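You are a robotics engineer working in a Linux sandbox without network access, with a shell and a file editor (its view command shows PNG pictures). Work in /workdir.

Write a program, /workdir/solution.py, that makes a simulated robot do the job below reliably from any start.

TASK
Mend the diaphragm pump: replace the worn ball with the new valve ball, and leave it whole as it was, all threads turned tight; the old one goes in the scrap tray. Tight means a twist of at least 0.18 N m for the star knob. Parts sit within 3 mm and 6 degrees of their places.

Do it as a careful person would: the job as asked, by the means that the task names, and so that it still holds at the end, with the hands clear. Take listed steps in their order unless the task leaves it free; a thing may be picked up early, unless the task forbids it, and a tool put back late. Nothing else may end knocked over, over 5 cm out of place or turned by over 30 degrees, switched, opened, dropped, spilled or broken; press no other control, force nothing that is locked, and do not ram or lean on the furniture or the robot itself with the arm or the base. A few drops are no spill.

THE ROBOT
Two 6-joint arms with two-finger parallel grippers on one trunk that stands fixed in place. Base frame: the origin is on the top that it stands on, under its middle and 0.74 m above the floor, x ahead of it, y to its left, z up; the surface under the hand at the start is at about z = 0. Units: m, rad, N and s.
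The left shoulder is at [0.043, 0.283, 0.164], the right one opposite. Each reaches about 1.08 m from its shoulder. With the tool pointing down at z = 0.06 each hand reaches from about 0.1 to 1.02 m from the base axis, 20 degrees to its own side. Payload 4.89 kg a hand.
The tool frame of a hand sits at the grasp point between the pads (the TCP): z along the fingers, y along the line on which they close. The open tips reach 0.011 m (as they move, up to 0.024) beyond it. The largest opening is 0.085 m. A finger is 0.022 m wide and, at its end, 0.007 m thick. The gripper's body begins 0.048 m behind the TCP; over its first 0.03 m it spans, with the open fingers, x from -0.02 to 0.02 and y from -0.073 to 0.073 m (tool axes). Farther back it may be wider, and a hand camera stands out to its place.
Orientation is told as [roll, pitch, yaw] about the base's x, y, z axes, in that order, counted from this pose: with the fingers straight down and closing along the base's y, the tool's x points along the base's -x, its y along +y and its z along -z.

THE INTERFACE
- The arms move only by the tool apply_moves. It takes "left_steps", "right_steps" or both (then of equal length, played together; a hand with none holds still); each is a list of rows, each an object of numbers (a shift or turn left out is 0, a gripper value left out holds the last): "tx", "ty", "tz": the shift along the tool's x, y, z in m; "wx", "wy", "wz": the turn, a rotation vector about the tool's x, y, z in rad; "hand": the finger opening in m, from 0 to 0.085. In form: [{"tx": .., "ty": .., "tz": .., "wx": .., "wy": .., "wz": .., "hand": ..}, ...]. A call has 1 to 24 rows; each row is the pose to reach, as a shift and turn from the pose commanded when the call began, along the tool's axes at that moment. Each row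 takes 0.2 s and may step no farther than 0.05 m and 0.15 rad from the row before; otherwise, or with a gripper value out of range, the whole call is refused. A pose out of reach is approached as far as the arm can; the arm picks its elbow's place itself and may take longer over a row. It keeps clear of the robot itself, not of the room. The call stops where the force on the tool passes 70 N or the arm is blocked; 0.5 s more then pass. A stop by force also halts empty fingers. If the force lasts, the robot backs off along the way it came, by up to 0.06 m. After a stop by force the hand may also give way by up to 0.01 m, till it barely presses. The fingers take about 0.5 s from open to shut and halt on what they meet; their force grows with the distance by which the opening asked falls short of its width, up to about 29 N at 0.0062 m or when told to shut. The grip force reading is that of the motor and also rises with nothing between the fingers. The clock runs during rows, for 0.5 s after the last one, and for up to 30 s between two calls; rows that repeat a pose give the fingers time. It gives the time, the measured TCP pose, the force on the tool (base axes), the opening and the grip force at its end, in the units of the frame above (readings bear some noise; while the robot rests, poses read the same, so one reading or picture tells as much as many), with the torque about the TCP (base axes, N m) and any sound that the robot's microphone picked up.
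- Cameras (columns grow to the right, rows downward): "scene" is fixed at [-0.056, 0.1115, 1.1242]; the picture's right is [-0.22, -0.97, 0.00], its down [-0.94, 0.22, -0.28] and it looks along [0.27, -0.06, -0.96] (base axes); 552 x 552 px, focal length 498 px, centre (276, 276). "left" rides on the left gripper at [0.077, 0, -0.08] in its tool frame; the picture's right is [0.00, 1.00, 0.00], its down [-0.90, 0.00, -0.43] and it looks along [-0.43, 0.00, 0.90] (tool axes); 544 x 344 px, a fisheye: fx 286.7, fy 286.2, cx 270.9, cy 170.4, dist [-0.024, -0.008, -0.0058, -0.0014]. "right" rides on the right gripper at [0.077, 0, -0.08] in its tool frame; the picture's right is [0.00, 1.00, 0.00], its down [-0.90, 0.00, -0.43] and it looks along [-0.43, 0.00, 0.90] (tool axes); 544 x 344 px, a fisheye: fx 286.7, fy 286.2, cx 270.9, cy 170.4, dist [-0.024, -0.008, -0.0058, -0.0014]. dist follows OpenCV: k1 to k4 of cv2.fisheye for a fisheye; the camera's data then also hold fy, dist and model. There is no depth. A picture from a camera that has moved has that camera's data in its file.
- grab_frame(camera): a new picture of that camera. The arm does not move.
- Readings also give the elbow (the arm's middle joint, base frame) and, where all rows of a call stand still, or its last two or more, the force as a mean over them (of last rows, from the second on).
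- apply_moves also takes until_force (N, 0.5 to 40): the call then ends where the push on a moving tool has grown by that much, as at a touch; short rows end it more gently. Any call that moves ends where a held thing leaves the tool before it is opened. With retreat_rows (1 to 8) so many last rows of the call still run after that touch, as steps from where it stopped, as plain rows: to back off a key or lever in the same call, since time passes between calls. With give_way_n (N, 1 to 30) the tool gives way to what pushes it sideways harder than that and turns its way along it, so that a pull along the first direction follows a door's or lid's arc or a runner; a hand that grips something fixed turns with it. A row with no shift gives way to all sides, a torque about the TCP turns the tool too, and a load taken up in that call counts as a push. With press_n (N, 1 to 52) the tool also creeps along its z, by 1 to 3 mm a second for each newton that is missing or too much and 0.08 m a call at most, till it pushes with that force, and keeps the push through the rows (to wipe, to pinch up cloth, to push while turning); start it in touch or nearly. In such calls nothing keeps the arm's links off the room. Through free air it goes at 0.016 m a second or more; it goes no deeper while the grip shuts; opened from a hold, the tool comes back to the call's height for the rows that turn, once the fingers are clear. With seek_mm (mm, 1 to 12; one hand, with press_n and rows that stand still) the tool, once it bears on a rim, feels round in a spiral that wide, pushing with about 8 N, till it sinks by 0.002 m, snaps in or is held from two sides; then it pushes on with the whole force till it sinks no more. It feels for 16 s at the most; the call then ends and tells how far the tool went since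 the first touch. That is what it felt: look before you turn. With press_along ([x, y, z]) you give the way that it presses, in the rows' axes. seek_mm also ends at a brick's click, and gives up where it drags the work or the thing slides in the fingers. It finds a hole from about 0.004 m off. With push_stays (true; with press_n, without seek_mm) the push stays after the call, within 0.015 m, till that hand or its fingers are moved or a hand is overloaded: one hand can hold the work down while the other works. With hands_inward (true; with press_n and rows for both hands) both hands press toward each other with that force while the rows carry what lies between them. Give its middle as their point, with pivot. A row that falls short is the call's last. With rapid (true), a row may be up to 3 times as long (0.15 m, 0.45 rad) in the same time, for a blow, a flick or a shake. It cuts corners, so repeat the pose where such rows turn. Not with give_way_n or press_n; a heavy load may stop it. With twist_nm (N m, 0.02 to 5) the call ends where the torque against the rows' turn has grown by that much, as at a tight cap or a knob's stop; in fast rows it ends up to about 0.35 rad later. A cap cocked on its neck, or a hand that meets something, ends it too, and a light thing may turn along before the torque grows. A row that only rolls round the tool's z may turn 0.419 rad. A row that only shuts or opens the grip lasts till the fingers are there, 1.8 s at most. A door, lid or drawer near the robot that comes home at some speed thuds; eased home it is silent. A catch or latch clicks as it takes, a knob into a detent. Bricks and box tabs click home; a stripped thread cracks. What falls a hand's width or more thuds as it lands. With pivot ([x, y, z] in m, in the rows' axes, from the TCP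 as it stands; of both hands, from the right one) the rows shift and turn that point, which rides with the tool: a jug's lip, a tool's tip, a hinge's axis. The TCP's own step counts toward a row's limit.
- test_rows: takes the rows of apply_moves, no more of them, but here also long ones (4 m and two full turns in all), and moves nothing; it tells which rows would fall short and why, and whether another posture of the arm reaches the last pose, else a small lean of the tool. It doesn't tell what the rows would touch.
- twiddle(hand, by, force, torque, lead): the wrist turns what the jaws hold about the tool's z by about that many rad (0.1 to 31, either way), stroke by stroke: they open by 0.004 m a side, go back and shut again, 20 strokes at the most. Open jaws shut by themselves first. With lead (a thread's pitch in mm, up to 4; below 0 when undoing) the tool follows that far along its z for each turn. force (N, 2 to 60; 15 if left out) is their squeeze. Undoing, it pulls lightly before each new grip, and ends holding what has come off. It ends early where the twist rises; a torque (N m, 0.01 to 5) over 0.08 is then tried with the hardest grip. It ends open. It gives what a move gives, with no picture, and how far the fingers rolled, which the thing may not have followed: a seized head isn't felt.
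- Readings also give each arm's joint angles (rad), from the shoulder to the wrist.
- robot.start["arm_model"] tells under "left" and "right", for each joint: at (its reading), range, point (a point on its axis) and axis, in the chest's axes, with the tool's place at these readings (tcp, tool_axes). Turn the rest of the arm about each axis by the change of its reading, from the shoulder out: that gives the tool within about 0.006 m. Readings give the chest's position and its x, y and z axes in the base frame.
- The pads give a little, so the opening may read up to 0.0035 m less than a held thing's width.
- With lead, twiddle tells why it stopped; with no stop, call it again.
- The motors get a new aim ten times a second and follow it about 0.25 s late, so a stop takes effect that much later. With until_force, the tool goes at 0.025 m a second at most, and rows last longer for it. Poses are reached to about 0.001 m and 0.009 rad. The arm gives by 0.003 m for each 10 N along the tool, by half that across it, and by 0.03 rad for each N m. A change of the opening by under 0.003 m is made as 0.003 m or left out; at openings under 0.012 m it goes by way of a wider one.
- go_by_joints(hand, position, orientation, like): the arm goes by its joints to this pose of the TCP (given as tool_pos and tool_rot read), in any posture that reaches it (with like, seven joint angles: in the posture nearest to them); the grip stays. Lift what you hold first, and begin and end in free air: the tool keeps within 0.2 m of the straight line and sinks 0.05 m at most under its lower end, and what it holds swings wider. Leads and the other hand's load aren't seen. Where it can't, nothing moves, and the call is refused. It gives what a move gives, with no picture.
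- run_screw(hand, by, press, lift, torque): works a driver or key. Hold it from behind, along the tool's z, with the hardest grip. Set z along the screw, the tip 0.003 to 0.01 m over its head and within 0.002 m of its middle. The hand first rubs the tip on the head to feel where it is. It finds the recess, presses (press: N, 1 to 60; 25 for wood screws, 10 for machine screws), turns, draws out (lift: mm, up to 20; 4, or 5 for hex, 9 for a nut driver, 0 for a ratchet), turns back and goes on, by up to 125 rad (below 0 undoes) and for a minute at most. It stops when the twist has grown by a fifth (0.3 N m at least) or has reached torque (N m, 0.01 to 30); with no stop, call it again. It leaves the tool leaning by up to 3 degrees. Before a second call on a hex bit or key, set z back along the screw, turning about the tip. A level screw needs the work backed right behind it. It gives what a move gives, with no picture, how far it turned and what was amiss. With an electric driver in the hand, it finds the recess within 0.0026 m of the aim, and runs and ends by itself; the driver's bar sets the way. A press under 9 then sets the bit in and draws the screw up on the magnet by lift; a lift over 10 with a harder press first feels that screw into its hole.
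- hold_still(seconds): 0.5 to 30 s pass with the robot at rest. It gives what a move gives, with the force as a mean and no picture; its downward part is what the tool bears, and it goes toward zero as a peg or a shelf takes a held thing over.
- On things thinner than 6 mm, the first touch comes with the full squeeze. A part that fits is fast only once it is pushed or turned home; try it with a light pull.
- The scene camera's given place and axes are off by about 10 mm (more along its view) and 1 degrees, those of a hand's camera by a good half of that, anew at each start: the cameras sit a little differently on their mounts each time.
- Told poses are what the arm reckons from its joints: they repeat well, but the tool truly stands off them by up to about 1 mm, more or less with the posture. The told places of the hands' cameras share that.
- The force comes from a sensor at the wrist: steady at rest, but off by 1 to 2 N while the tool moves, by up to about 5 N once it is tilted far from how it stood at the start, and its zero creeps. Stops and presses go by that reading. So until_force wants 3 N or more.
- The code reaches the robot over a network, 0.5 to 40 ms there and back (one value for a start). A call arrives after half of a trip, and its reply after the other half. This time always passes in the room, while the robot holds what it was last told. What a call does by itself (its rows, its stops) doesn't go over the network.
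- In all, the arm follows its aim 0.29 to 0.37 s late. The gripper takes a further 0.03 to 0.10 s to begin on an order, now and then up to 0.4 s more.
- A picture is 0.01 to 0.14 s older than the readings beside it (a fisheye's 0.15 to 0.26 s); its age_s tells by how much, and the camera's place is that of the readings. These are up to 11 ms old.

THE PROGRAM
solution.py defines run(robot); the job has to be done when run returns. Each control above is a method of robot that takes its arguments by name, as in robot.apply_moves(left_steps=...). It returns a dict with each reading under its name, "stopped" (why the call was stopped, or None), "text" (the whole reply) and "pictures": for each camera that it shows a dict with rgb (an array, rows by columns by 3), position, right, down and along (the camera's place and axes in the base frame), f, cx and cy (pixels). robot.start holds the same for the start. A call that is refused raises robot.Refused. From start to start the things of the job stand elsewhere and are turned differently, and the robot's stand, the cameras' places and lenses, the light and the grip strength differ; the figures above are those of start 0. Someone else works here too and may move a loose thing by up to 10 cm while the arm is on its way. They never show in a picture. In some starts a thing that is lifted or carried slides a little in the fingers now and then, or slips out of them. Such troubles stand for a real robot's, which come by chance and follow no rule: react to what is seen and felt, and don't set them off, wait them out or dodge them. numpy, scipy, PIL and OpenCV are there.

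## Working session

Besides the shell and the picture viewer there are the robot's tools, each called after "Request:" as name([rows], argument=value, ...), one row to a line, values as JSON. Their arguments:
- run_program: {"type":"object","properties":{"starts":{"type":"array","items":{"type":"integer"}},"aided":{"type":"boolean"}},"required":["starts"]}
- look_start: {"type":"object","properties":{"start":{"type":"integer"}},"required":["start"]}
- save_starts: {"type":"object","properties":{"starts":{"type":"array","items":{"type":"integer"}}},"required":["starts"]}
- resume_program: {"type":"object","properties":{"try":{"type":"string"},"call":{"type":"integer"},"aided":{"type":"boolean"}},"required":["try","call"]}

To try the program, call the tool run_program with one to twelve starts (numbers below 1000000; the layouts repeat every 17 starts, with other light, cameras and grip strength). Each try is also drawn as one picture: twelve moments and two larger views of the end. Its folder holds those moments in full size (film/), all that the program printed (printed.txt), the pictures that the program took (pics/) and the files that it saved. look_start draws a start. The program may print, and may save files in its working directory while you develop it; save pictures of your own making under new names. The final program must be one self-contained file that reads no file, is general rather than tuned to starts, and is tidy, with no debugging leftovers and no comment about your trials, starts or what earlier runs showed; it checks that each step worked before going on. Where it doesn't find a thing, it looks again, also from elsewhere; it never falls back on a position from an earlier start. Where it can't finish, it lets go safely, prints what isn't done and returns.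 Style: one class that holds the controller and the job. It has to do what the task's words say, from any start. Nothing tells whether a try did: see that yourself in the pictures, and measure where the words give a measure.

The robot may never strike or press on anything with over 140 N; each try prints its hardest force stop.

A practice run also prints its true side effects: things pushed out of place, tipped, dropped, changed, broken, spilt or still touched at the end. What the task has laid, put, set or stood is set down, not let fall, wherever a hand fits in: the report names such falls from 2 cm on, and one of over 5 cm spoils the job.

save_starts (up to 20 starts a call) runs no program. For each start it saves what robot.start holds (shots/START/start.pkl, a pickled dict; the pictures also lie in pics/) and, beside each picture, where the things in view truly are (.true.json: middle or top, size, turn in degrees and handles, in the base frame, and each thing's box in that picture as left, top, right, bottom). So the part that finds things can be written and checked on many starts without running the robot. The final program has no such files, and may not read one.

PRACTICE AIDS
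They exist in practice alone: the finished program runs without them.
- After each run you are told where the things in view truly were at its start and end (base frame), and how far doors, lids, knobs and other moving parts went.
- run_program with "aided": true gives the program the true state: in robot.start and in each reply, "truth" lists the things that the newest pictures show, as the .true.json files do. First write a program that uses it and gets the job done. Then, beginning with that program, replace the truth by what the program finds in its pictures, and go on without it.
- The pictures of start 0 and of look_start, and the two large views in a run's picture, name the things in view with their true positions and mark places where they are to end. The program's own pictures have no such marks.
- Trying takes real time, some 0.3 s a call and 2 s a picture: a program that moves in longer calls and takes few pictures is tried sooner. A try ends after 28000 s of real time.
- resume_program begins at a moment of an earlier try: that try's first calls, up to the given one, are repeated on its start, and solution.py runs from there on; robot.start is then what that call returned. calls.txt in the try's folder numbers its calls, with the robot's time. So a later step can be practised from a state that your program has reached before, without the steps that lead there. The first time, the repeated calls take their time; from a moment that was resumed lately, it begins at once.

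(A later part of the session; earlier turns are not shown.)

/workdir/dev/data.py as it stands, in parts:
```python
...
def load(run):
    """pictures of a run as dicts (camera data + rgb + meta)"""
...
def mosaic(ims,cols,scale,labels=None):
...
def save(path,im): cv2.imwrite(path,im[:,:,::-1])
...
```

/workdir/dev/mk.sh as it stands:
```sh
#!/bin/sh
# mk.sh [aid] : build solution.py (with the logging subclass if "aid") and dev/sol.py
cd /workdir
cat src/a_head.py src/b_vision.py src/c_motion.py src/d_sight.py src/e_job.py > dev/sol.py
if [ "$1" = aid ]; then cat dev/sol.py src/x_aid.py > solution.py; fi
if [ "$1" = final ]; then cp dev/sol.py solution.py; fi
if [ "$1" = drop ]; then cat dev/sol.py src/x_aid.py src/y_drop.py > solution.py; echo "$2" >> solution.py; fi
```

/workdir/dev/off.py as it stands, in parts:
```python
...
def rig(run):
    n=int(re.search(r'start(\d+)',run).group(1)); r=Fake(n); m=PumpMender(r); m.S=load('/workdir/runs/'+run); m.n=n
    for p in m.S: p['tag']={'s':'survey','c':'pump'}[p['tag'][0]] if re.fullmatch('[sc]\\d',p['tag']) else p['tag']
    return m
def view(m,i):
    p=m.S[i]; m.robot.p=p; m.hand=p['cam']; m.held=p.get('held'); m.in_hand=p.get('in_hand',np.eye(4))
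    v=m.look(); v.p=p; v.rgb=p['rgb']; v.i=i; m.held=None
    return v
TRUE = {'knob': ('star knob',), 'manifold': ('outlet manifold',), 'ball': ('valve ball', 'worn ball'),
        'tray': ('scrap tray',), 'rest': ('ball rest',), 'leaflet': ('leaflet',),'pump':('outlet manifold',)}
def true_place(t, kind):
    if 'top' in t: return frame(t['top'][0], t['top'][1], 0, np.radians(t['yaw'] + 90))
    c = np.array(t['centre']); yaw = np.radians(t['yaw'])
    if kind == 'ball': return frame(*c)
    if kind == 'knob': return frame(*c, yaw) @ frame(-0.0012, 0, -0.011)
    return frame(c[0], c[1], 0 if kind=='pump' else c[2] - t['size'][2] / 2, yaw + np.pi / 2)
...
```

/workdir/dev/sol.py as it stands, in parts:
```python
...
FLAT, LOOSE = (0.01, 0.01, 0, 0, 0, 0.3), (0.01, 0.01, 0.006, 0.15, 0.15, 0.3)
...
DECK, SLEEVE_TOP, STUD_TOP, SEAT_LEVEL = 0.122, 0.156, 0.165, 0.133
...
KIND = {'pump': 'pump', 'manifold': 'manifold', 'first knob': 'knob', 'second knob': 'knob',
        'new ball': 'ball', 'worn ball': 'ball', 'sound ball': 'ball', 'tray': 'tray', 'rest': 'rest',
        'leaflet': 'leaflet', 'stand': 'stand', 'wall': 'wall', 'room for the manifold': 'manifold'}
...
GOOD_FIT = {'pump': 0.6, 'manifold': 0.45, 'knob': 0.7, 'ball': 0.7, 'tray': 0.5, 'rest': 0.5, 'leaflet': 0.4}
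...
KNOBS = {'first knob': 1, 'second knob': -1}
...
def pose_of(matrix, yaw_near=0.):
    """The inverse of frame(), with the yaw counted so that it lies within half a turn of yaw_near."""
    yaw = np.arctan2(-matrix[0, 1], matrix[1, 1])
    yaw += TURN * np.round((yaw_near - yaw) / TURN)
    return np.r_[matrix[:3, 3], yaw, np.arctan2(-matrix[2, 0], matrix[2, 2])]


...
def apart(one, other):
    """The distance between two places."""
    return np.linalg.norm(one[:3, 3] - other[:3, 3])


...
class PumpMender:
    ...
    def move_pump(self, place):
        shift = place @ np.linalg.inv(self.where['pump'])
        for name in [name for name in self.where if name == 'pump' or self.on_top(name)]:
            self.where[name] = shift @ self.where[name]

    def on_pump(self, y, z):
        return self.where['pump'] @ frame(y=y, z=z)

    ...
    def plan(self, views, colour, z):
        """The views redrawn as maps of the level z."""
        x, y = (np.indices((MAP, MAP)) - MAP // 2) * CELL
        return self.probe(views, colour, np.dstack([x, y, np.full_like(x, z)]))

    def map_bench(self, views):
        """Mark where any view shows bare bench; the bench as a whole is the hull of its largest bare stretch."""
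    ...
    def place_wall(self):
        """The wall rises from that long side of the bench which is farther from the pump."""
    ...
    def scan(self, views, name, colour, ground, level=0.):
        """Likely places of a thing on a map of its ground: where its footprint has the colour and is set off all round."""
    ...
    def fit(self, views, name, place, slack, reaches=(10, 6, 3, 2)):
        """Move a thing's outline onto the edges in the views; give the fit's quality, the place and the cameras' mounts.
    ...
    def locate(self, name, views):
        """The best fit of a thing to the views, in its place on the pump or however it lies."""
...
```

View /workdir/runs/025_start128/film.png

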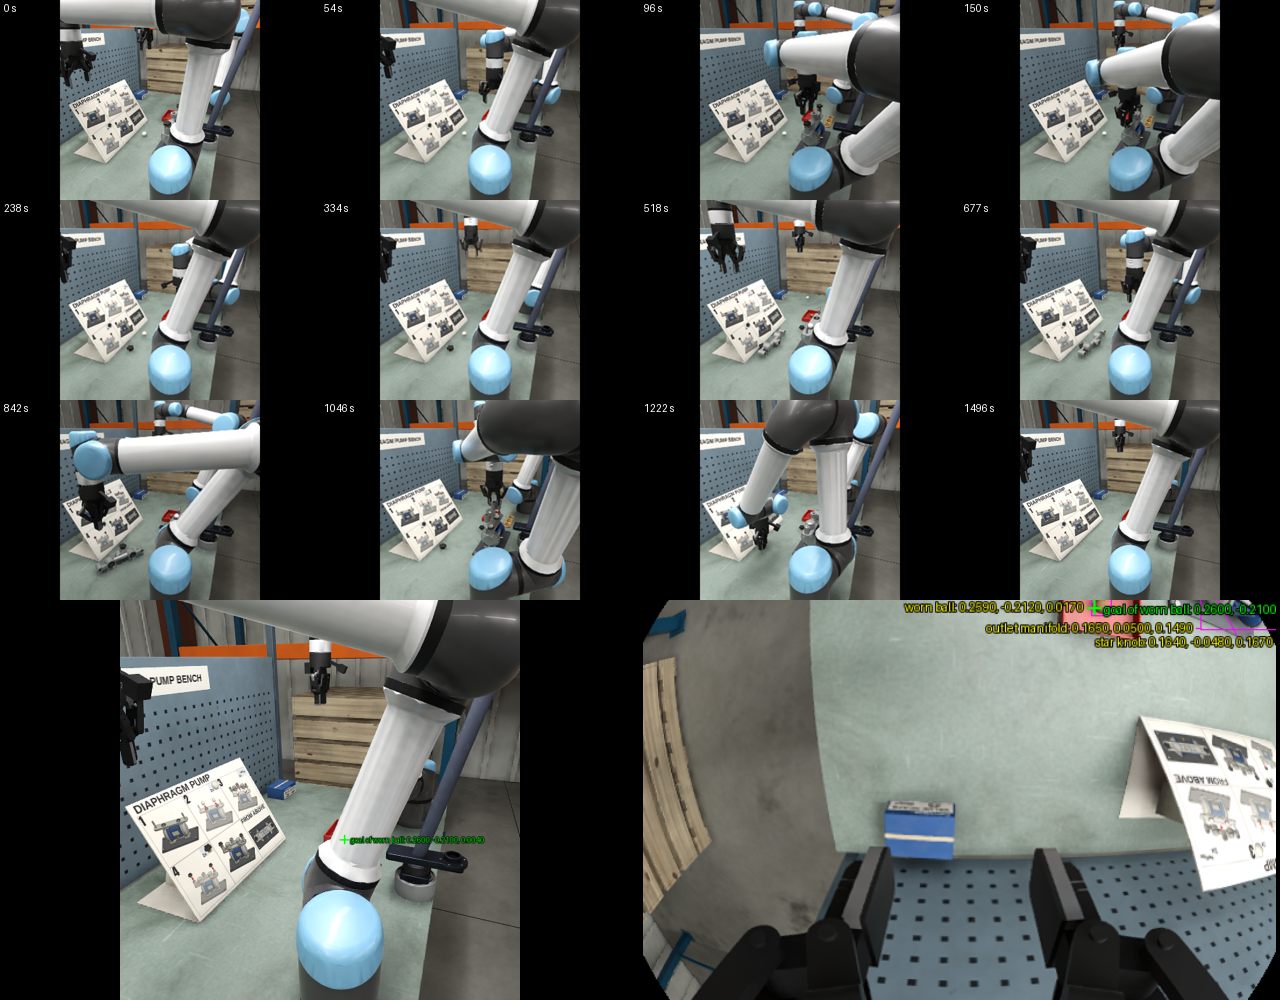

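View /workdir/runs/025_start125/film.png

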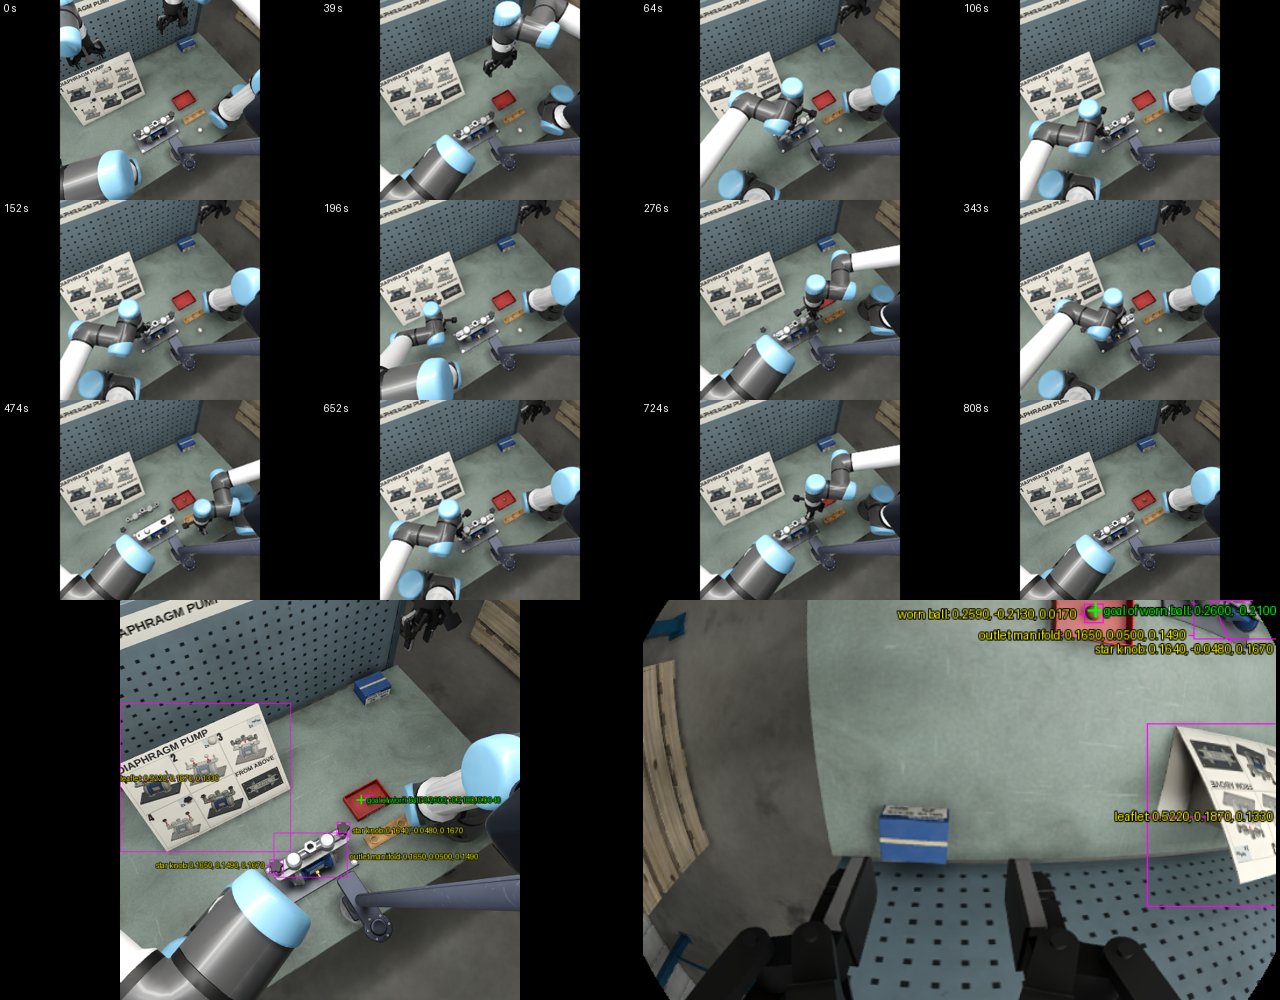

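```bash
cd /workdir && dev/mk.sh aid && cat dev/s1.py dev/off.py | head -90 && cat dev/st.sh dev/sm.sh
```

```text
from q1 import *
CASES=[('024_start105','second knob','right',[-0.099,-0.094,0.032,1.212,0.0],0.0343),('022_start89','new ball','right',[0.0677,-0.0822,0.0307,2.6254,-0.087],0.0249),('020_start65','first knob','left',[0.1173,0.1501,0.0293,-3.1371,0.607],0.0344)]
def setup(run,name,hand,pose,w):
    m,_=prepare(run); i=len(m.S)-1
    while m.S[i]['cam']=='scene' or 'look_again' not in m.S[i]['tag']: i-=1
    m,v=replay(run,i,m); pose=np.array(pose); m.hand=hand; m.held=name; m.in_hand=np.linalg.inv(frame(*pose))@m.where[name]; m.at[hand]=backed(pose,0.018); m.now={**m.now,hand+'_gripper_width':w}
    m.shortfall=lambda way:None
    return m,pose
if __name__=='__main__':
  for c in CASES:
    m,pose=setup(*c); sp=hand_spheres(c[4]); load=carry(m.in_hand,np.concatenate(BULK[KIND[m.held]])[::3]); load=np.c_[load,np.zeros(len(load))]; ob=m.obstacles()
    print(c[0]); B=np.arange(0.018,0.35,0.025)
    print(' hand',[round(1000*gap(placed(sp,[backed(pose,b)]),ob)) for b in B]); print(' load',[round(1000*gap(placed(load,[backed(pose,b)]),ob)) for b in B])
    t=time.time(); P=m.free_places(m.held,m.on_pump(0,DECK),[m.hand],0.08); o=list(itertools.islice(m.workable(m.held,m.put_poses(P)),60)); print(' places',len(P),'poses',len(o),'%.1f s'%(time.time()-t))
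    t=time.time(); print(' routes',[next(m.routes(backed(p,0.025)),None) is not None for p in o[:6]],'%.1f s'%(time.time()-t))
"""offline harness: the real class, fed with recorded pictures"""
import sys,pickle,time,re,glob,json,numpy as np,cv2
sys.path.insert(0,'/workdir/dev')
from sol import *
from data import load,mosaic,save
np.set_printoptions(suppress=True,linewidth=200,precision=4)
class Fake:
    class Refused(Exception): pass
    def __init__(s,n): s.start=pickle.load(open(f'/workdir/shots/{n%17}/start.pkl','rb'))
    def hold_still(s,seconds): return dict(s.p['read'],stopped=None,text='')
    def grab_frame(s,camera): return {'pictures':{camera:s.p}}
def rig(run):
    n=int(re.search(r'start(\d+)',run).group(1)); r=Fake(n); m=PumpMender(r); m.S=load('/workdir/runs/'+run); m.n=n
    for p in m.S: p['tag']={'s':'survey','c':'pump'}[p['tag'][0]] if re.fullmatch('[sc]\\d',p['tag']) else p['tag']
    return m
def view(m,i):
    p=m.S[i]; m.robot.p=p; m.hand=p['cam']; m.held=p.get('held'); m.in_hand=p.get('in_hand',np.eye(4))
    v=m.look(); v.p=p; v.rgb=p['rgb']; v.i=i; m.held=None
    return v
TRUE = {'knob': ('star knob',), 'manifold': ('outlet manifold',), 'ball': ('valve ball', 'worn ball'),
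        'tray': ('scrap tray',), 'rest': ('ball rest',), 'leaflet': ('leaflet',),'pump':('outlet manifold',)}
def true_place(t, kind):
    if 'top' in t: return frame(t['top'][0], t['top'][1], 0, np.radians(t['yaw'] + 90))
    c = np.array(t['centre']); yaw = np.radians(t['yaw'])
    if kind == 'ball': return frame(*c)
    if kind == 'knob': return frame(*c, yaw) @ frame(-0.0012, 0, -0.011)
    return frame(c[0], c[1], 0 if kind=='pump' else c[2] - t['size'][2] / 2, yaw + np.pi / 2)
def err(name,place,views):
    kind=KIND[name]; ts=[t for v in views for t in (v.p['truth'] or []) if t['name'] in TRUE[kind] and (t['name']=='worn ball')==(name=='worn ball')]
    if not ts: return 'no truth'
    t=min(ts,key=lambda t:apart(true_place(t,kind),place)); T=true_place(t,kind)
    per={'knob':72,'ball':1e-9}.get(kind,180)
    dy=(np.degrees(pose_of(place)[3]-pose_of(T)[3])+per/2)%per-per/2
    return 'd(mm) %s dyaw %.1f tilt %.0f/%s'%(np.round((place-T)[:3,3]*1000,1),dy,np.degrees(np.arccos(np.clip(place[2,2],-1,1))),t.get('tilt'))
def overlay(m,v,names=None,scale=2):
    im=cv2.resize(v.rgb,None,fx=scale,fy=scale,interpolation=cv2.INTER_CUBIC)
    for name,place in (names or m.where).items():
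        for b in SHAPE[KIND[name]]:
            q=carry(m.to_camera(v)@place,b)
            if q[:,2].max()<0.01: continue
            u=lens(v,rim(q)[0]); cv2.polylines(im,[(((u+0.5)*scale-0.5)*8).astype(np.int32)],True,(255,255,0),1,cv2.LINE_AA,3)
    return im
def surveyed(run,npump=3):
    m=rig(run); V=[view(m,i) for i,p in enumerate(m.S) if p['tag']=='survey']
    m.map_bench(V); m.find('pump',V); m.where['manifold']=m.on_pump(0,DECK)
    for hand in 'right','left':
        V+=[view(m,i) for i,p in enumerate(m.S) if p['tag']=='pump' and p['cam']==hand][:npump]
        f=m.fit([v for v in V if v.hand==hand],'pump',m.where['pump'],FLAT,(14,10,6,3,2,2)); m.mount=f.mount; m.hand=hand; m.move_pump(f.place); m.pump_for[hand]=f.place
    m.map_bench(V)
    return m,V
def closeup(m,v,name,place,half=60,scale=4,reach=2):
    """crops of picture, solid map and colour map with the outline's points"""
    c=lens(v,carry(m.to_camera(v),place[:3,3][None]+[0,0,0.005]))[0].round().astype(int)
    pts,out,miss,st,so,co,_=edges(v,[carry(m.to_camera(v)@place,b) for b in SHAPE[KIND[name]]],COLOUR[name],reach)
    ims=[]
    for k,a in enumerate((v.rgb,v.maps['solid'],v.maps[COLOUR[name]])):
        if a.ndim==2: a=np.where(np.isnan(a)[...,None],[0,0,90],np.nan_to_num(a)[...,None]*255).astype(np.uint8)
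        else: a=(255*(a/255.)**0.7).astype(np.uint8)
        a=cv2.warpAffine(a,np.array([[scale,0,(half-c[0])*scale+(scale-1)/2],[0,scale,(half-c[1])*scale+(scale-1)/2]],float),(2*half*scale,)*2,flags=cv2.INTER_CUBIC)
        if k<2:
          for u,s,mi in zip(lens(v,pts),st,miss):
            cv2.circle(a,tuple(((u-c+half)*scale+(scale-1)/2).round().astype(int).tolist()),2,(255,0,0) if s==0 else (255,255,0) if abs(mi)>1.5 else (0,255,0) if s>0.45 else (0,200,255),-1)
        ims.append(a)
    return ims
def truth_place(p,name,near=None):
    kind=KIND[name]; ts=[t for t in p['truth'] if t['name'] in TRUE[kind] and (t['name']=='worn ball')==(name=='worn ball')]
    near=p['where'][name] if near is None else near
    return min((true_place(t,kind) for t in ts),key=lambda P:apart(P,near))
def replay(run,i,m=None):
    """the mender as it stood at look i of a run of the new program, and that view"""
    if m is None:
        m=rig(run)
        for h in SIDE: view(m,[k for k,p in enumerate(m.S) if p['cam']==h][0])
    p=m.S[i]; m.where={k:v.copy() for k,v in p['where'].items()}; m.mount=dict(p['mount'])
    return m,view(m,i)
#!/bin/sh
# st.sh rundir t0 t1 : compact story of takes and puts
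echo "== $1"; grep -E " (DROP|FOUND after|THREAD|HOVER|TAKE.*(True|BALKED)|PUT.*False|STOP)" /workdir/runs/$1/log.txt | awk -v a=$2 -v b=$3 '$1>a && $1<b' | grep -v "left the tool" | sed -E 's/ (first|second) knob//g; s/\[\([0-9.,() -]*\)\]$//; s/FOUND after/F/; s/ yaw [-0-9.]*//; s/, /,/g; s/([^0-9])0\.([0-9])/\1.\2/g; s/ held None//; s/ err \[[^]]*\]//; s/\.[0-9] / /; s/HOVER/H/; s/^ *//' | cut -c1-80 | tr '\n' '|'; echo
#!/bin/sh
# sm.sh rundir [t0 t1] : short story of a run
grep -E " (DROP|FAILED|DONE|STOP|FOUND after|NOT FOUND|THREAD None|BALKED)|HOVER.*None$|TAKE.*BALKED|PUT .* False" /workdir/runs/$1/log.txt | awk -v a=${2:-0} -v b=${3:-9999} '$1>a && $1<b' | grep -v "left the tool" | sed -E 's/ knob//; s/\[\([0-9.,() -]*\)\]$//; s/FOUND after/F/; s/ yaw [-0-9.]*//; s/, /,/g; s/([^0-9])0\.([0-9])/\1.\2/g' | cut -c1-${W:-125}
```

Request:
run_program(starts=[117,128], aided=true)

```text
start 117: the program ran to its end; ended at 769 s after 581 calls; force stops 0; side effects: none; picture: runs/026_start117/film.png
truly, at the start (base frame, m): valve ball middle [0.257, -0.148, 0.013], turned -97.0 degrees; outlet manifold middle [0.135, -0.05, 0.149], turned 90.0 degrees; star knob middle [0.135, -0.147, 0.167], turned 90.0 degrees; star knob middle [0.135, 0.049, 0.167], turned 90.0 degrees; scrap tray top [0.04, 0.21, 0.004], turned 90.0 degrees
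truly, at the end (base frame, m): outlet manifold middle [0.135, -0.05, 0.149], turned 90.0 degrees; star knob middle [0.135, -0.149, 0.167], turned -108.0 degrees; star knob middle [0.136, 0.048, 0.167], turned 1.0 degrees; worn ball middle [0.041, 0.213, 0.017], turned 30.0 degrees; scrap tray top [0.04, 0.21, 0.004], turned 90.0 degrees
The pump is mended.
END 769 cpu 38

start 128: the program ran to its end; ended at 769 s after 570 calls; force stops 0; side effects: none; picture: runs/026_start128/film.png
truly, at the start (base frame, m): valve ball middle [0.337, 0.041, 0.013], turned -111.0 degrees; outlet manifold middle [0.165, 0.05, 0.149], turned -90.0 degrees; star knob middle [0.165, 0.147, 0.167], turned -90.0 degrees; star knob middle [0.165, -0.049, 0.167], turned -90.0 degrees; scrap tray top [0.26, -0.21, 0.004], turned -90.0 degrees; leaflet middle [0.49, 0.089, 0.133], turned -90.0 degrees
truly, at the end (base frame, m): outlet manifold middle [0.165, 0.05, 0.149], turned -90.0 degrees; star knob middle [0.164, 0.148, 0.167], turned 149.0 degrees; star knob middle [0.164, -0.048, 0.167], turned -178.0 degrees; worn ball middle [0.26, -0.207, 0.017], turned -90.0 degrees; scrap tray top [0.26, -0.21, 0.004], turned -90.0 degrees
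77 NOT FOUND leaflet [(-0.07, 1.0), (-0.21, 1.0), (-0.41, 1.0)]
The pump is mended.
END 769 cpu 36
```

```bash
cd /workdir && grep -E "leaflet|SURVEY|FOUND" runs/026_start128/log.txt | head -20 | cut -c1-200; echo; grep -hE "NOT FOUND" runs/02[1-4]*/log.txt | awk '{print $4,$5}' | sort | uniq -c; cat dev/q1.py | head -40; cat dev/data.py
```

```text
  35.9 FOUND pump [0.166, 0.05, 0.0] err [0.7, 0.3, 0.0] yaw 0.1 tilt 0/0 [(0.87, 1.0)]
  35.9 LOCATE leaflet 6 0.93 [0.493, 0.091, 0.0]
  35.9 FOUND leaflet [0.493, 0.091, 0.0] err [3.1, 1.5, -0.5] yaw -0.3 tilt 0/0 [(0.93, 1.0)]
  76.7 LOCATE leaflet 12 0.00 None
  76.7 NOT FOUND leaflet [(-0.07, 1.0), (-0.21, 1.0), (-0.41, 1.0)]
  76.7 FOUND rest [0.141, -0.205, 0.0] err [1.1, 0.3, 0.0] yaw 0.2 tilt 0/0 [(0.96, 1.0)]
  76.7 FOUND first knob [0.165, 0.148, 0.156] err [0.5, 0.0, -0.5] yaw 0.1 tilt 0/0 [(0.8, 1.0)]
  76.7 FOUND second knob [0.166, -0.048, 0.156] err [1.2, 0.1, -0.4] yaw 0.5 tilt 0/0 [(0.72, 1.0)]
  76.7 FOUND tray [0.26, -0.207, 0.0] err [0.2, 3.0, 0.0] yaw -0.1 tilt 0/None [(0.97, 1.0)]
  76.7 FOUND new ball [0.339, 0.042, 0.013] err [2.5, 0.7, -0.4] yaw 0.0 tilt 0/0 [(1.0, 1.0)]
  76.7 SURVEYED True {'right': [0.1657, 0.0509, 0.0], 'left': [0.166, 0.05, 0.0]}
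 389.4 FOUND worn ball [0.166, 0.0, 0.133] err [1.2, 0.0, 0.0] yaw -0.0 tilt 0/0 []
 389.4 FOUND sound ball [0.166, 0.1, 0.133] err [0.8, 0.0, 0.0] yaw -0.0 tilt 0/0 []
 479.6 FOUND new ball [0.166, 0.0, 0.133] err [1.2, 0.0, 0.0] yaw -0.0 tilt 0/1 []
 479.6 FOUND sound ball [0.166, 0.1, 0.133] err [0.8, 0.0, 0.0] yaw -0.0 tilt 0/0 []

     18 new ball
"""replays every look_round of a search through locate()"""
from off import *
import os
def prepare(run):
    m,_=replay(run,0); V=[]
    n=next(i for i,p in enumerate(m.S) if i>5 and not p['tag'].startswith(('keep_room/survey','survey/survey','survey/look_round','keep_room')) ) if 0 else 12
    for i in range(n): m,v=replay(run,i,m); V.append(v)
    m.mount=dict(m.S[n]['mount']) if m.S[n]['where'] else m.mount; m.map_bench(V); m.place_wall(); return m,V
def groups(m):
    g=[]
    for i,p in enumerate(m.S):
        ok=i>=12 and 'look_round' in p['tag'] and 'find_balls/look_round' not in p['tag']
        if g and (not ok or len(g)==3 or p['cam']!=m.S[g[-1]]['cam']): yield g; g=[]
        if ok: g.append(i)
    if g: yield g
def centre(kind,place):
    pts=carry(place,np.concatenate(SHAPE[kind])); return (pts.min(0)+pts.max(0))/2
def case(m,run,g):
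    V=[replay(run,i,m)[1] for i in g]; name=V[0].p['tag'].split(' ',1)[1]; kind=KIND[name]; m.where.pop(name,None)
    ts={tuple(t['centre']):t for v in V for t in v.p['truth'] if 'centre' in t and t['name'] in TRUE[kind] and (t['name']=='worn ball')==(name=='worn ball')}
    ts=[t for t in ts.values() if all(np.linalg.norm(centre(kind,p)-t['centre'])>0.02 for n,p in m.where.items() if KIND[n]==kind and 'room' not in n) and t['centre'][2]>-0.1]
    return V,name,kind,ts
if __name__=='__main__':
  for run in sys.argv[2:]:
    m,_=prepare(run); out=open(f'../v/q1_{run}.txt','w'); last=None; rep=0
    for g in groups(m):
        if len(g)<2: continue
        V,name,kind,ts=case(m,run,g)
        if sys.argv[1] not in ('all',kind): continue
        mid=np.mean([v.eye[:2,3] for v in V],axis=0)
        key=tuple(np.round(mid/0.03)); 
        if key==last: continue
        last=key
        t0=time.time(); f=m.locate(name,V); dt=time.time()-t0
        t=min(ts,key=lambda t:np.linalg.norm(t['centre'][:2]-mid),default=None)
        if f.place is not None and ts: t=min(ts,key=lambda u:np.linalg.norm(u['centre']-centre(kind,f.place))>0.015 and 1+(u is not t))
        e=np.linalg.norm(t['centre']-centre(kind,f.place))*1000 if t and f.place is not None else 999
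        tilt=np.degrees(np.arccos(np.clip(f.place[2,2],-1,1))) if f.place is not None else -1
        print(run,g[0],kind,'HIT' if e<15 else 'miss' if t else 'none','q %.2f'%f.quality,'err %.0f'%e,'tilt %.0f/%s'%(tilt,t and t.get('tilt')),'dist %.2f'%(np.linalg.norm(t['centre'][:2]-mid) if t else 9),
              'true',t and np.round(t['centre'],3).tolist(),'got',None if f.place is None else np.round(f.place[:3,3],3).tolist(),'%.1fs'%dt,file=out,flush=True)
import sys,glob,json,pickle,os,cv2,numpy as np
def load(run):
    """pictures of a run as dicts (camera data + rgb + meta)"""
    if os.path.exists(run+'/shots.pkl'): return pickle.load(open(run+'/shots.pkl','rb'))
    meta=pickle.load(open(run+'/meta.pkl','rb'))
    files=sorted((f for f in glob.glob(run+'/pics/*.png') if not os.path.basename(f).startswith('000_')),key=lambda f:int(os.path.basename(f).split('_')[0]))
    out=[]
    for m,f in zip(meta,files[-len(meta):] if len(files)>len(meta) else files):
        p=json.load(open(f[:-4]+'.json')); p['rgb']=cv2.imread(f)[:,:,::-1].copy(); p.update(m); p['file']=f
        for k in ('position','right','down','along','dist'):
            if k in p: p[k]=np.array(p[k])
        out.append(p)
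    return out
def mosaic(ims,cols,scale,labels=None):
    H=max(i.shape[0] for i in ims);W=max(i.shape[1] for i in ims); out=[]
    for k,i in enumerate(ims):
        c=np.zeros((H,W,3),np.uint8);c[:i.shape[0],:i.shape[1]]=i
        c=cv2.resize(c,None,fx=scale,fy=scale,interpolation=cv2.INTER_CUBIC if scale>=1 else cv2.INTER_AREA)
        if labels: cv2.putText(c,str(labels[k]),(4,14),cv2.FONT_HERSHEY_SIMPLEX,0.45,(255,255,0),1,cv2.LINE_AA)
        out.append(c)
    while len(out)%cols: out.append(np.zeros_like(out[0]))
    return np.vstack([np.hstack(out[r:r+cols]) for r in range(0,len(out),cols)])
def save(path,im): cv2.imwrite(path,im[:,:,::-1])
if __name__=='__main__':
    S=load(sys.argv[1]); cols=int(sys.argv[3]); scale=float(sys.argv[4])
    idx=[int(a) for a in sys.argv[5:]] or range(len(S))
    save(sys.argv[2],mosaic([S[i]['rgb'] for i in idx],cols,scale,[f"{i} {S[i]['cam']} {S[i]['tag']}" for i in idx]))
```

```bash
cd /workdir/dev && cat > t1.py <<'E'
"""replays the survey of recorded runs through the present code"""
from off import *
import os
def survey(run):
    m=rig(run); tags=[p['tag'] for p in m.S]
    n=next(i for i,t in enumerate(tags) if 'look_round' in t); res={}
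    def find(name,V,key=None):
        f=m.locate(name,V); ok=f.quality>=GOOD_FIT[KIND[name]]
        if ok: m.where[name],m.mount=f.place,f.mount
        ts=[t for v in V for t in (v.p['truth'] or []) if t['name'] in TRUE[KIND[name]] and t['name']!='worn ball']
        e=min((apart(true_place(t,KIND[name]),f.place) for t in ts),default=-0.001)*1000 if ok else -1
        res[key or name]=(f.quality,e)
    V=[view(m,i) for i in range(n)]; m.map_bench(V); find('pump',V)
    m.where['manifold']=m.on_pump(0,DECK); find('leaflet',V,'leaf1')
    for hand in 'right','left':
        V+=[view(m,i) for i in range(n,n+6) if m.S[i]['cam']==hand and 'survey/look_round' in tags[i]]
        f=m.fit([v for v in V if v.hand==hand],'pump',m.where['pump'],FLAT,(14,10,6,3,2,2)); m.mount=f.mount; m.hand=hand; m.move_pump(f.place); m.pump_for[hand]=f.place; res['p'+hand[0]]=(f.quality,0)
    m.map_bench(V); m.place_wall()
    for name in ('leaflet','rest',*KNOBS,'tray','new ball'): find(name,V)
    return m,V,res
if __name__=='__main__':
    for run in sys.argv[1:]:
        run=os.path.basename(run); m,V,res=survey(run)
        print(run,' '.join('%s %.2f/%.0f'%(k[:5],*v) for k,v in res.items()),flush=True)
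E
ls -d ../runs/02[1-6]_* | while read r; do [ -f $r/meta.pkl ] && echo $r; done > /tmp/runs.txt; wc -l /tmp/runs.txt
(timeout 550 python3 t1.py $(awk 'NR%2==0' /tmp/runs.txt | tail -14) > /tmp/t1a.txt 2>&1 &) ; timeout 550 python3 t1.py $(awk 'NR%2==1' /tmp/runs.txt | tail -14) > /tmp/t1b.txt 2>&1; sleep 20; cat /tmp/t1a.txt /tmp/t1b.txt
```

```text
50 /tmp/runs.txt
022_start90 pump 0.89/2 leaf1 0.96/3 pr 0.89/0 pl 0.89/0 leafl 0.81/3 rest 0.95/2 first 1.00/1 secon 1.00/2 tray 0.97/3 new b 1.00/1
023_start101 pump 0.92/1 leaf1 0.95/2 pr 0.87/0 pl 0.92/0 leafl 0.89/1 rest 0.95/1 first 1.00/1 secon 1.00/2 tray 0.93/2 new b 1.00/1
023_start91 pump 0.89/2 leaf1 0.95/3 pr 0.88/0 pl 0.90/0 leafl 0.86/3 rest 0.90/2 first 1.00/1 secon 1.00/2 tray 0.97/2 new b 1.00/1
023_start93 pump 0.89/1 leaf1 0.61/-1 pr 0.87/0 pl 0.88/0 leafl 0.59/2 rest 0.92/1 first 1.00/2 secon 1.00/2 tray 0.88/3 new b 1.00/2
023_start95 pump 0.92/1 leaf1 0.89/1 pr 0.88/0 pl 0.91/0 leafl 0.85/1 rest 0.92/1 first 1.00/1 secon 1.00/1 tray 0.96/3 new b 1.00/1
023_start97 pump 0.93/1 leaf1 0.96/1 pr 0.89/0 pl 0.93/0 leafl 0.86/1 rest 0.96/1 first 1.00/1 secon 1.00/1 tray 0.97/2 new b 1.00/0
023_start99 pump 0.90/0 leaf1 0.61/-1 pr 0.90/0 pl 0.88/0 leafl 0.56/3 rest 0.95/1 first 1.00/1 secon 1.00/1 tray 0.94/3 new b 1.00/1
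024_start103 pump 0.92/0 leaf1 0.92/1 pr 0.89/0 pl 0.92/0 leafl 0.88/1 rest 0.97/1 first 1.00/1 secon 1.00/1 tray 0.98/4 new b 1.00/0
024_start105 pump 0.90/1 leaf1 0.65/-1 pr 0.87/0 pl 0.89/0 leafl 0.53/4 rest 0.94/1 first 1.00/2 secon 1.00/2 tray 0.92/4 new b 1.00/2
024_start107 pump 0.91/1 leaf1 0.89/3 pr 0.88/0 pl 0.91/0 leafl 0.83/3 rest 0.93/1 first 1.00/1 secon 1.00/1 tray 0.94/5 new b 1.00/1
024_start109 pump 0.89/0 leaf1 0.95/2 pr 0.90/0 pl 0.88/0 leafl 0.84/3 rest 0.95/1 first 1.00/1 secon 1.00/1 tray 0.95/3 new b 1.00/2
024_start113 pump 0.85/0 leaf1 0.71/-1 pr 0.32/0 pl 0.84/0 leafl 0.62/3 rest 0.89/2 first 1.00/1 secon 1.00/2 tray 0.80/4 new b 1.00/1
024_start116 pump 0.86/3 leaf1 0.67/-1 pr 0.86/0 pl 0.85/0 leafl 0.64/3 rest 0.78/1 first 1.00/1 secon 1.00/1 tray 0.90/2 new b 0.94/1
026_start128 pump 0.87/1 leaf1 0.93/3 pr 0.85/0 pl 0.90/0 leafl 0.00/-1 rest 0.96/1 first 1.00/1 secon 1.00/1 tray 0.97/3 new b 1.00/3
022_start89 pump 0.89/1 leaf1 0.98/1 pr 0.89/0 pl 0.90/0 leafl 0.90/1 rest 0.96/1 first 1.00/1 secon 1.00/1 tray 0.97/4 new b 0.99/1
023_start100 pump 0.85/2 leaf1 0.63/-1 pr 0.86/0 pl 0.84/0 leafl 0.56/6 rest 0.94/0 first 1.00/1 secon 1.00/1 tray 0.92/2 new b 1.00/1
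023_start79 pump 0.87/1 leaf1 0.66/-1 pr 0.90/0 pl 0.85/0 leafl 0.58/3 rest 0.92/0 first 1.00/1 secon 1.00/2 tray 0.94/3 new b 1.00/1
023_start92 pump 0.91/1 leaf1 0.93/3 pr 0.91/0 pl 0.89/0 leafl 0.83/3 rest 0.95/1 first 1.00/1 secon 1.00/2 tray 0.97/1 new b 1.00/2
023_start94 pump 0.89/1 leaf1 0.93/4 pr 0.85/0 pl 0.87/0 leafl 0.00/-1 rest 0.95/1 first 1.00/1 secon 1.00/1 tray 0.91/3 new b 1.00/3
023_start96 pump 0.88/0 leaf1 0.66/-1 pr 0.89/0 pl 0.88/0 leafl 0.58/2 rest 0.96/1 first 1.00/1 secon 1.00/2 tray 0.90/2 new b 1.00/1
023_start98 pump 0.91/3 leaf1 0.90/4 pr 0.87/0 pl 0.83/0 leafl 0.80/2 rest 0.91/1 first 1.00/3 secon 1.00/2 tray 0.99/1 new b 0.58/-1
024_start102 pump 0.87/1 leaf1 0.71/1 pr 0.03/0 pl 0.84/0 leafl 0.61/1 rest 0.81/1 first 1.00/1 secon 0.37/-1 tray 0.97/3 new b 0.96/2
024_start104 pump 0.87/1 leaf1 0.98/3 pr 0.84/0 pl 0.88/0 leafl 0.90/4 rest 0.95/0 first 1.00/1 secon 1.00/1 tray 0.97/1 new b 0.49/-1
024_start106 pump 0.85/1 leaf1 0.94/4 pr 0.78/0 pl 0.87/0 leafl 0.88/4 rest 0.96/1 first 1.00/1 secon 1.00/1 tray 0.95/1 new b 0.53/-1
024_start108 pump 0.82/1 leaf1 0.88/3 pr 0.80/0 pl 0.83/0 leafl 0.79/4 rest 0.93/1 first 1.00/1 secon 1.00/1 tray 0.90/3 new b 0.48/-1
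024_start110 pump 0.88/2 leaf1 0.64/-1 pr 0.92/0 pl 0.85/0 leafl 0.59/5 rest 0.95/2 first 1.00/2 secon 1.00/2 tray 0.91/4 new b 1.00/2
024_start114 pump 0.89/2 leaf1 0.90/5 pr 0.84/0 pl 0.86/0 leafl 0.71/3 rest 0.95/2 first 1.00/2 secon 1.00/2 tray 0.94/1 new b 1.00/2
026_start117 pump 0.88/0 leaf1 0.61/-1 pr 0.88/0 pl 0.85/0 leafl 0.54/4 rest 0.92/2 first 1.00/1 secon 1.00/1 tray 0.88/3 new b 1.00/1
```

```bash
cd /workdir && grep -E "NOT FOUND|SURVEYED False" runs/02[1-4]*/log.txt | awk '$2<150' | cut -c6-130; for r in 024_start102 024_start113; do ls runs/$r/pics/*.png | wc -l; python3 -c "
import pickle;print(len(pickle.load(open('runs/$r/meta.pkl','rb'))))"; done; diff src_v3/d_sight.py src/d_sight.py | head -80
```

```text
021_start70/log.txt:  78.8 NOT FOUND new ball [(0.47, 1.0), (0.44, 1.0), (0.42, 1.0)]
022_start80/log.txt:  80.4 NOT FOUND new ball [(0.6, 1.0), (0.58, 1.0), (0.52, 1.0)]
022_start81/log.txt:  76.3 NOT FOUND new ball [(0.59, 1.0), (0.58, 1.0), (0.38, 1.0)]
022_start83/log.txt:  76.4 NOT FOUND new ball [(0.48, 1.0), (0.44, 1.0), (0.4, 1.0)]
022_start85/log.txt:  75.9 NOT FOUND new ball [(0.57, 1.0), (0.56, 1.0), (0.45, 1.0)]
022_start87/log.txt:  76.9 NOT FOUND new ball [(0.58, 1.0), (0.58, 1.0), (0.49, 1.0)]
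023_start97/log.txt:  78.5 NOT FOUND new ball [(0.59, 1.0), (0.58, 1.0), (0.45, 1.0)]
023_start98/log.txt:  78.0 NOT FOUND new ball [(0.58, 1.0), (0.58, 1.0), (0.46, 1.0)]
024_start104/log.txt:  77.9 NOT FOUND new ball [(0.43, 1.0), (0.35, 1.0), (0.33, 1.0)]
024_start106/log.txt:  76.3 NOT FOUND new ball [(0.53, 1.0), (0.46, 1.0), (0.45, 1.0)]
024_start108/log.txt:  77.5 NOT FOUND new ball [(0.49, 1.0), (0.48, 1.0), (0.33, 1.0)]
024_start110/log.txt:  77.5 NOT FOUND new ball [(0.42, 1.0), (0.37, 1.0), (0.36, 1.0)]
024_start114/log.txt:  78.9 NOT FOUND new ball [(0.41, 1.0), (0.4, 1.0), (0.39, 1.0)]
19
15
124
120
4a5
>         self.mind_the_time()
6,7d6
<         if self.now['clock'] > PATIENCE:
<             raise RuntimeError('it takes too long')
84,86c83,86
<         filled = np.fmin.reduce(self.plan(views, 'solid', level + 0.012))
<         evidence = filled * mean_seen(self.plan(views, colour, level + 0.012), axis=0)
<         seen = (ground > 0) & ~np.isnan(filled)
---
>         solid = self.plan(views, 'solid', level + 0.012)
>         evidence = np.fmin.reduce(solid) * mean_seen(self.plan(views, colour, level + 0.012), axis=0)
>         witnesses = np.minimum((~np.isnan(solid)).sum(axis=0), 3) * ground
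>         seen = witnesses > 0
97,98c97
<         best, turn = np.max(scores, axis=0) * seen, np.argmax(scores, axis=0)
<         taken = [place for other, place in self.where.items() if other != name and KIND[other] == kind]
---
>         best, turn = np.max(scores, axis=0) * witnesses / 3, np.argmax(scores, axis=0)
104c103
<             if all(apart(spot, place) > 0.025 for place in taken):
---
>             if not self.taken(name, spot):
122c121,122
<         spots = self.scan(self.past(low, ['tray']), name, colour if kind == 'ball' else 'solid', ground & self.bench)
---
>         ground &= self.bench & ~footprint('pump', self.where['pump'], MAP)
>         spots = self.scan(self.past(low, ['tray']), name, colour if kind == 'ball' else 'solid', ground)
195,196c195
<         others = [place for other, place in self.where.items() if other != name and KIND[other] == kind]
<         return [place for place in places if all(apart(place, other) > 0.01 for other in others)]
---
>         return [place for place in places if not self.taken(name, place)]
235,237c234
<         middle = np.concatenate(SHAPE[kind]).mean(axis=0) * [0, 0, 1]
<         rests = [rigid([*-carry(rest, middle)[:2], -lowest(kind, rest)]) @ rest for rest in rests]
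<         others = [place for other, place in self.where.items() if other != name and KIND[other] == kind]
---
>         rests = [rigid([*-carry(rest, MIDDLE[kind])[:2], -lowest(kind, rest)]) @ rest for rest in rests]
244c241
<             fits = [fit for fit in fits if all(apart(fit.place, other) > 0.02 for other in others)]
---
>             fits = [fit for fit in fits if not (self.taken(name, fit.place) or kind == 'ball' and self.at_home(name, fit.place))]
309c306
<         if place is not None and not self.at_home(name, place):
---
>         if place is not None and not self.at_home(name, place) and (upright(place) or apart(place, taken_for) > 0.007):
```

```bash
cd /workdir && grep -E "FOUND after [0-9]+ new ball" runs/02[1-4]*/log.txt | awk '$2<200' | cut -c6-150; cd dev; cat > /tmp/t2.py <<'E'
from t1 import *
m,V,res=survey('026_start128')
print(m.where['wall'][:2,3], m.where['leaflet'][:2,3])
print([np.round(pose_of(s),2)[[0,1,3]] for s in m.scan(V,'leaflet','solid',m.bench)])
print([np.round(pose_of(s),2)[[0,1,3]] for s in m.scan(V[:6],'leaflet','solid',m.bench)])
s=m.plan(V,'solid',0.012); w=(~np.isnan(s)).sum(0)
ims=[np.dstack([a]*3).astype(np.uint8) for a in (m.bench*255,np.nan_to_num(np.fmin.reduce(s))*255,np.minimum(w,5)*50)]
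save('../v/t2.png',mosaic(ims,3,1))
E
PYTHONPATH=. python3 /tmp/t2.py
```

```text
021_start70/log.txt: 136.8 FOUND after 6 new ball [0.072, -0.13, 0.013] err [0.7, 0.5, -0.4] yaw 0.0 tilt 0/0 [(1.0, 1.0)]
022_start80/log.txt: 120.1 FOUND after 6 new ball [0.249, 0.079, 0.013] err [-1.7, 0.1, -0.4] yaw 0.0 tilt 0/0 [(1.0, 1.0)]
022_start81/log.txt: 123.8 FOUND after 6 new ball [0.069, -0.142, 0.013] err [0.9, 0.8, -0.4] yaw 0.0 tilt 0/0 [(1.0, 1.0)]
022_start83/log.txt: 122.0 FOUND after 6 new ball [0.257, -0.147, 0.013] err [-0.2, 0.9, -0.4] yaw 0.0 tilt 0/0 [(1.0, 1.0)]
022_start85/log.txt: 126.3 FOUND after 6 new ball [0.023, -0.1, 0.013] err [-0.4, 0.7, -0.4] yaw 0.0 tilt 0/0 [(1.0, 1.0)]
022_start87/log.txt: 124.8 FOUND after 6 new ball [0.071, -0.128, 0.013] err [0.0, 1.7, -0.4] yaw 0.0 tilt 0/0 [(1.0, 1.0)]
023_start97/log.txt: 124.3 FOUND after 6 new ball [0.251, 0.079, 0.013] err [-0.3, 0.3, -0.4] yaw 0.0 tilt 0/0 [(1.0, 1.0)]
023_start98/log.txt: 133.0 FOUND after 6 new ball [0.068, -0.142, 0.013] err [0.5, 0.9, -0.4] yaw 0.0 tilt 0/0 [(1.0, 1.0)]
024_start104/log.txt: 130.6 FOUND after 6 new ball [0.07, -0.129, 0.013] err [-0.7, 0.8, -0.4] yaw 0.0 tilt 0/0 [(1.0, 1.0)]
024_start106/log.txt: 142.3 FOUND after 9 new ball [0.051, -0.067, 0.013] err [0.4, 0.2, -0.4] yaw 0.0 tilt 0/0 [(1.0, 1.0)]
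024_start108/log.txt: 130.3 FOUND after 6 new ball [0.047, -0.181, 0.013] err [0.3, -0.5, -0.4] yaw 0.0 tilt 0/0 [(1.0, 1.0)]
024_start110/log.txt: 120.3 FOUND after 6 new ball [0.251, 0.047, 0.013] err [-1.5, 1.7, -0.4] yaw 0.0 tilt 0/0 [(1.0, 1.0)]
024_start114/log.txt: 123.7 FOUND after 6 new ball [0.249, 0.081, 0.013] err [-1.9, 2.0, -0.4] yaw 0.0 tilt 0/0 [(1.0, 1.0)]Traceback (most recent call last):
  File "/tmp/t2.py", line 1, in <module>
    from t1 import *
  File "/workdir/dev/t1.py", line 2, in <module>
    from off import *
  File "/workdir/dev/off.py", line 2, in <module>
    import sys,pickle,time,re,glob,json,numpy as np,cv2
ModuleNotFoundError: No module named 'cv2'
```

View /workdir/v/t2.png

```text
The path /workdir/v/t2.png does not exist. Please provide a valid path.
```

```bash
cd /workdir/dev; PYTHONPATH=.:$PYTHONPATH python3 /tmp/t2.py
```

```text
[0.708  0.0358] [0.4931 0.0905]
[array([0.48, 0.14, 0.  ]), array([0.49, 0.03, 0.  ]), array([0.49, 0.21, 0.  ]), array([0.54, 0.08, 0.35]), array([0.49, 0.29, 0.  ]), array([ 0.2 , -0.08,  0.09])]
[array([0.48, 0.14, 0.  ]), array([0.49, 0.03, 0.  ]), array([0.49, 0.21, 0.  ]), array([0.54, 0.08, 0.35]), array([ 0.2 , -0.07,  0.09]), array([0.49, 0.29, 0.  ])]
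```

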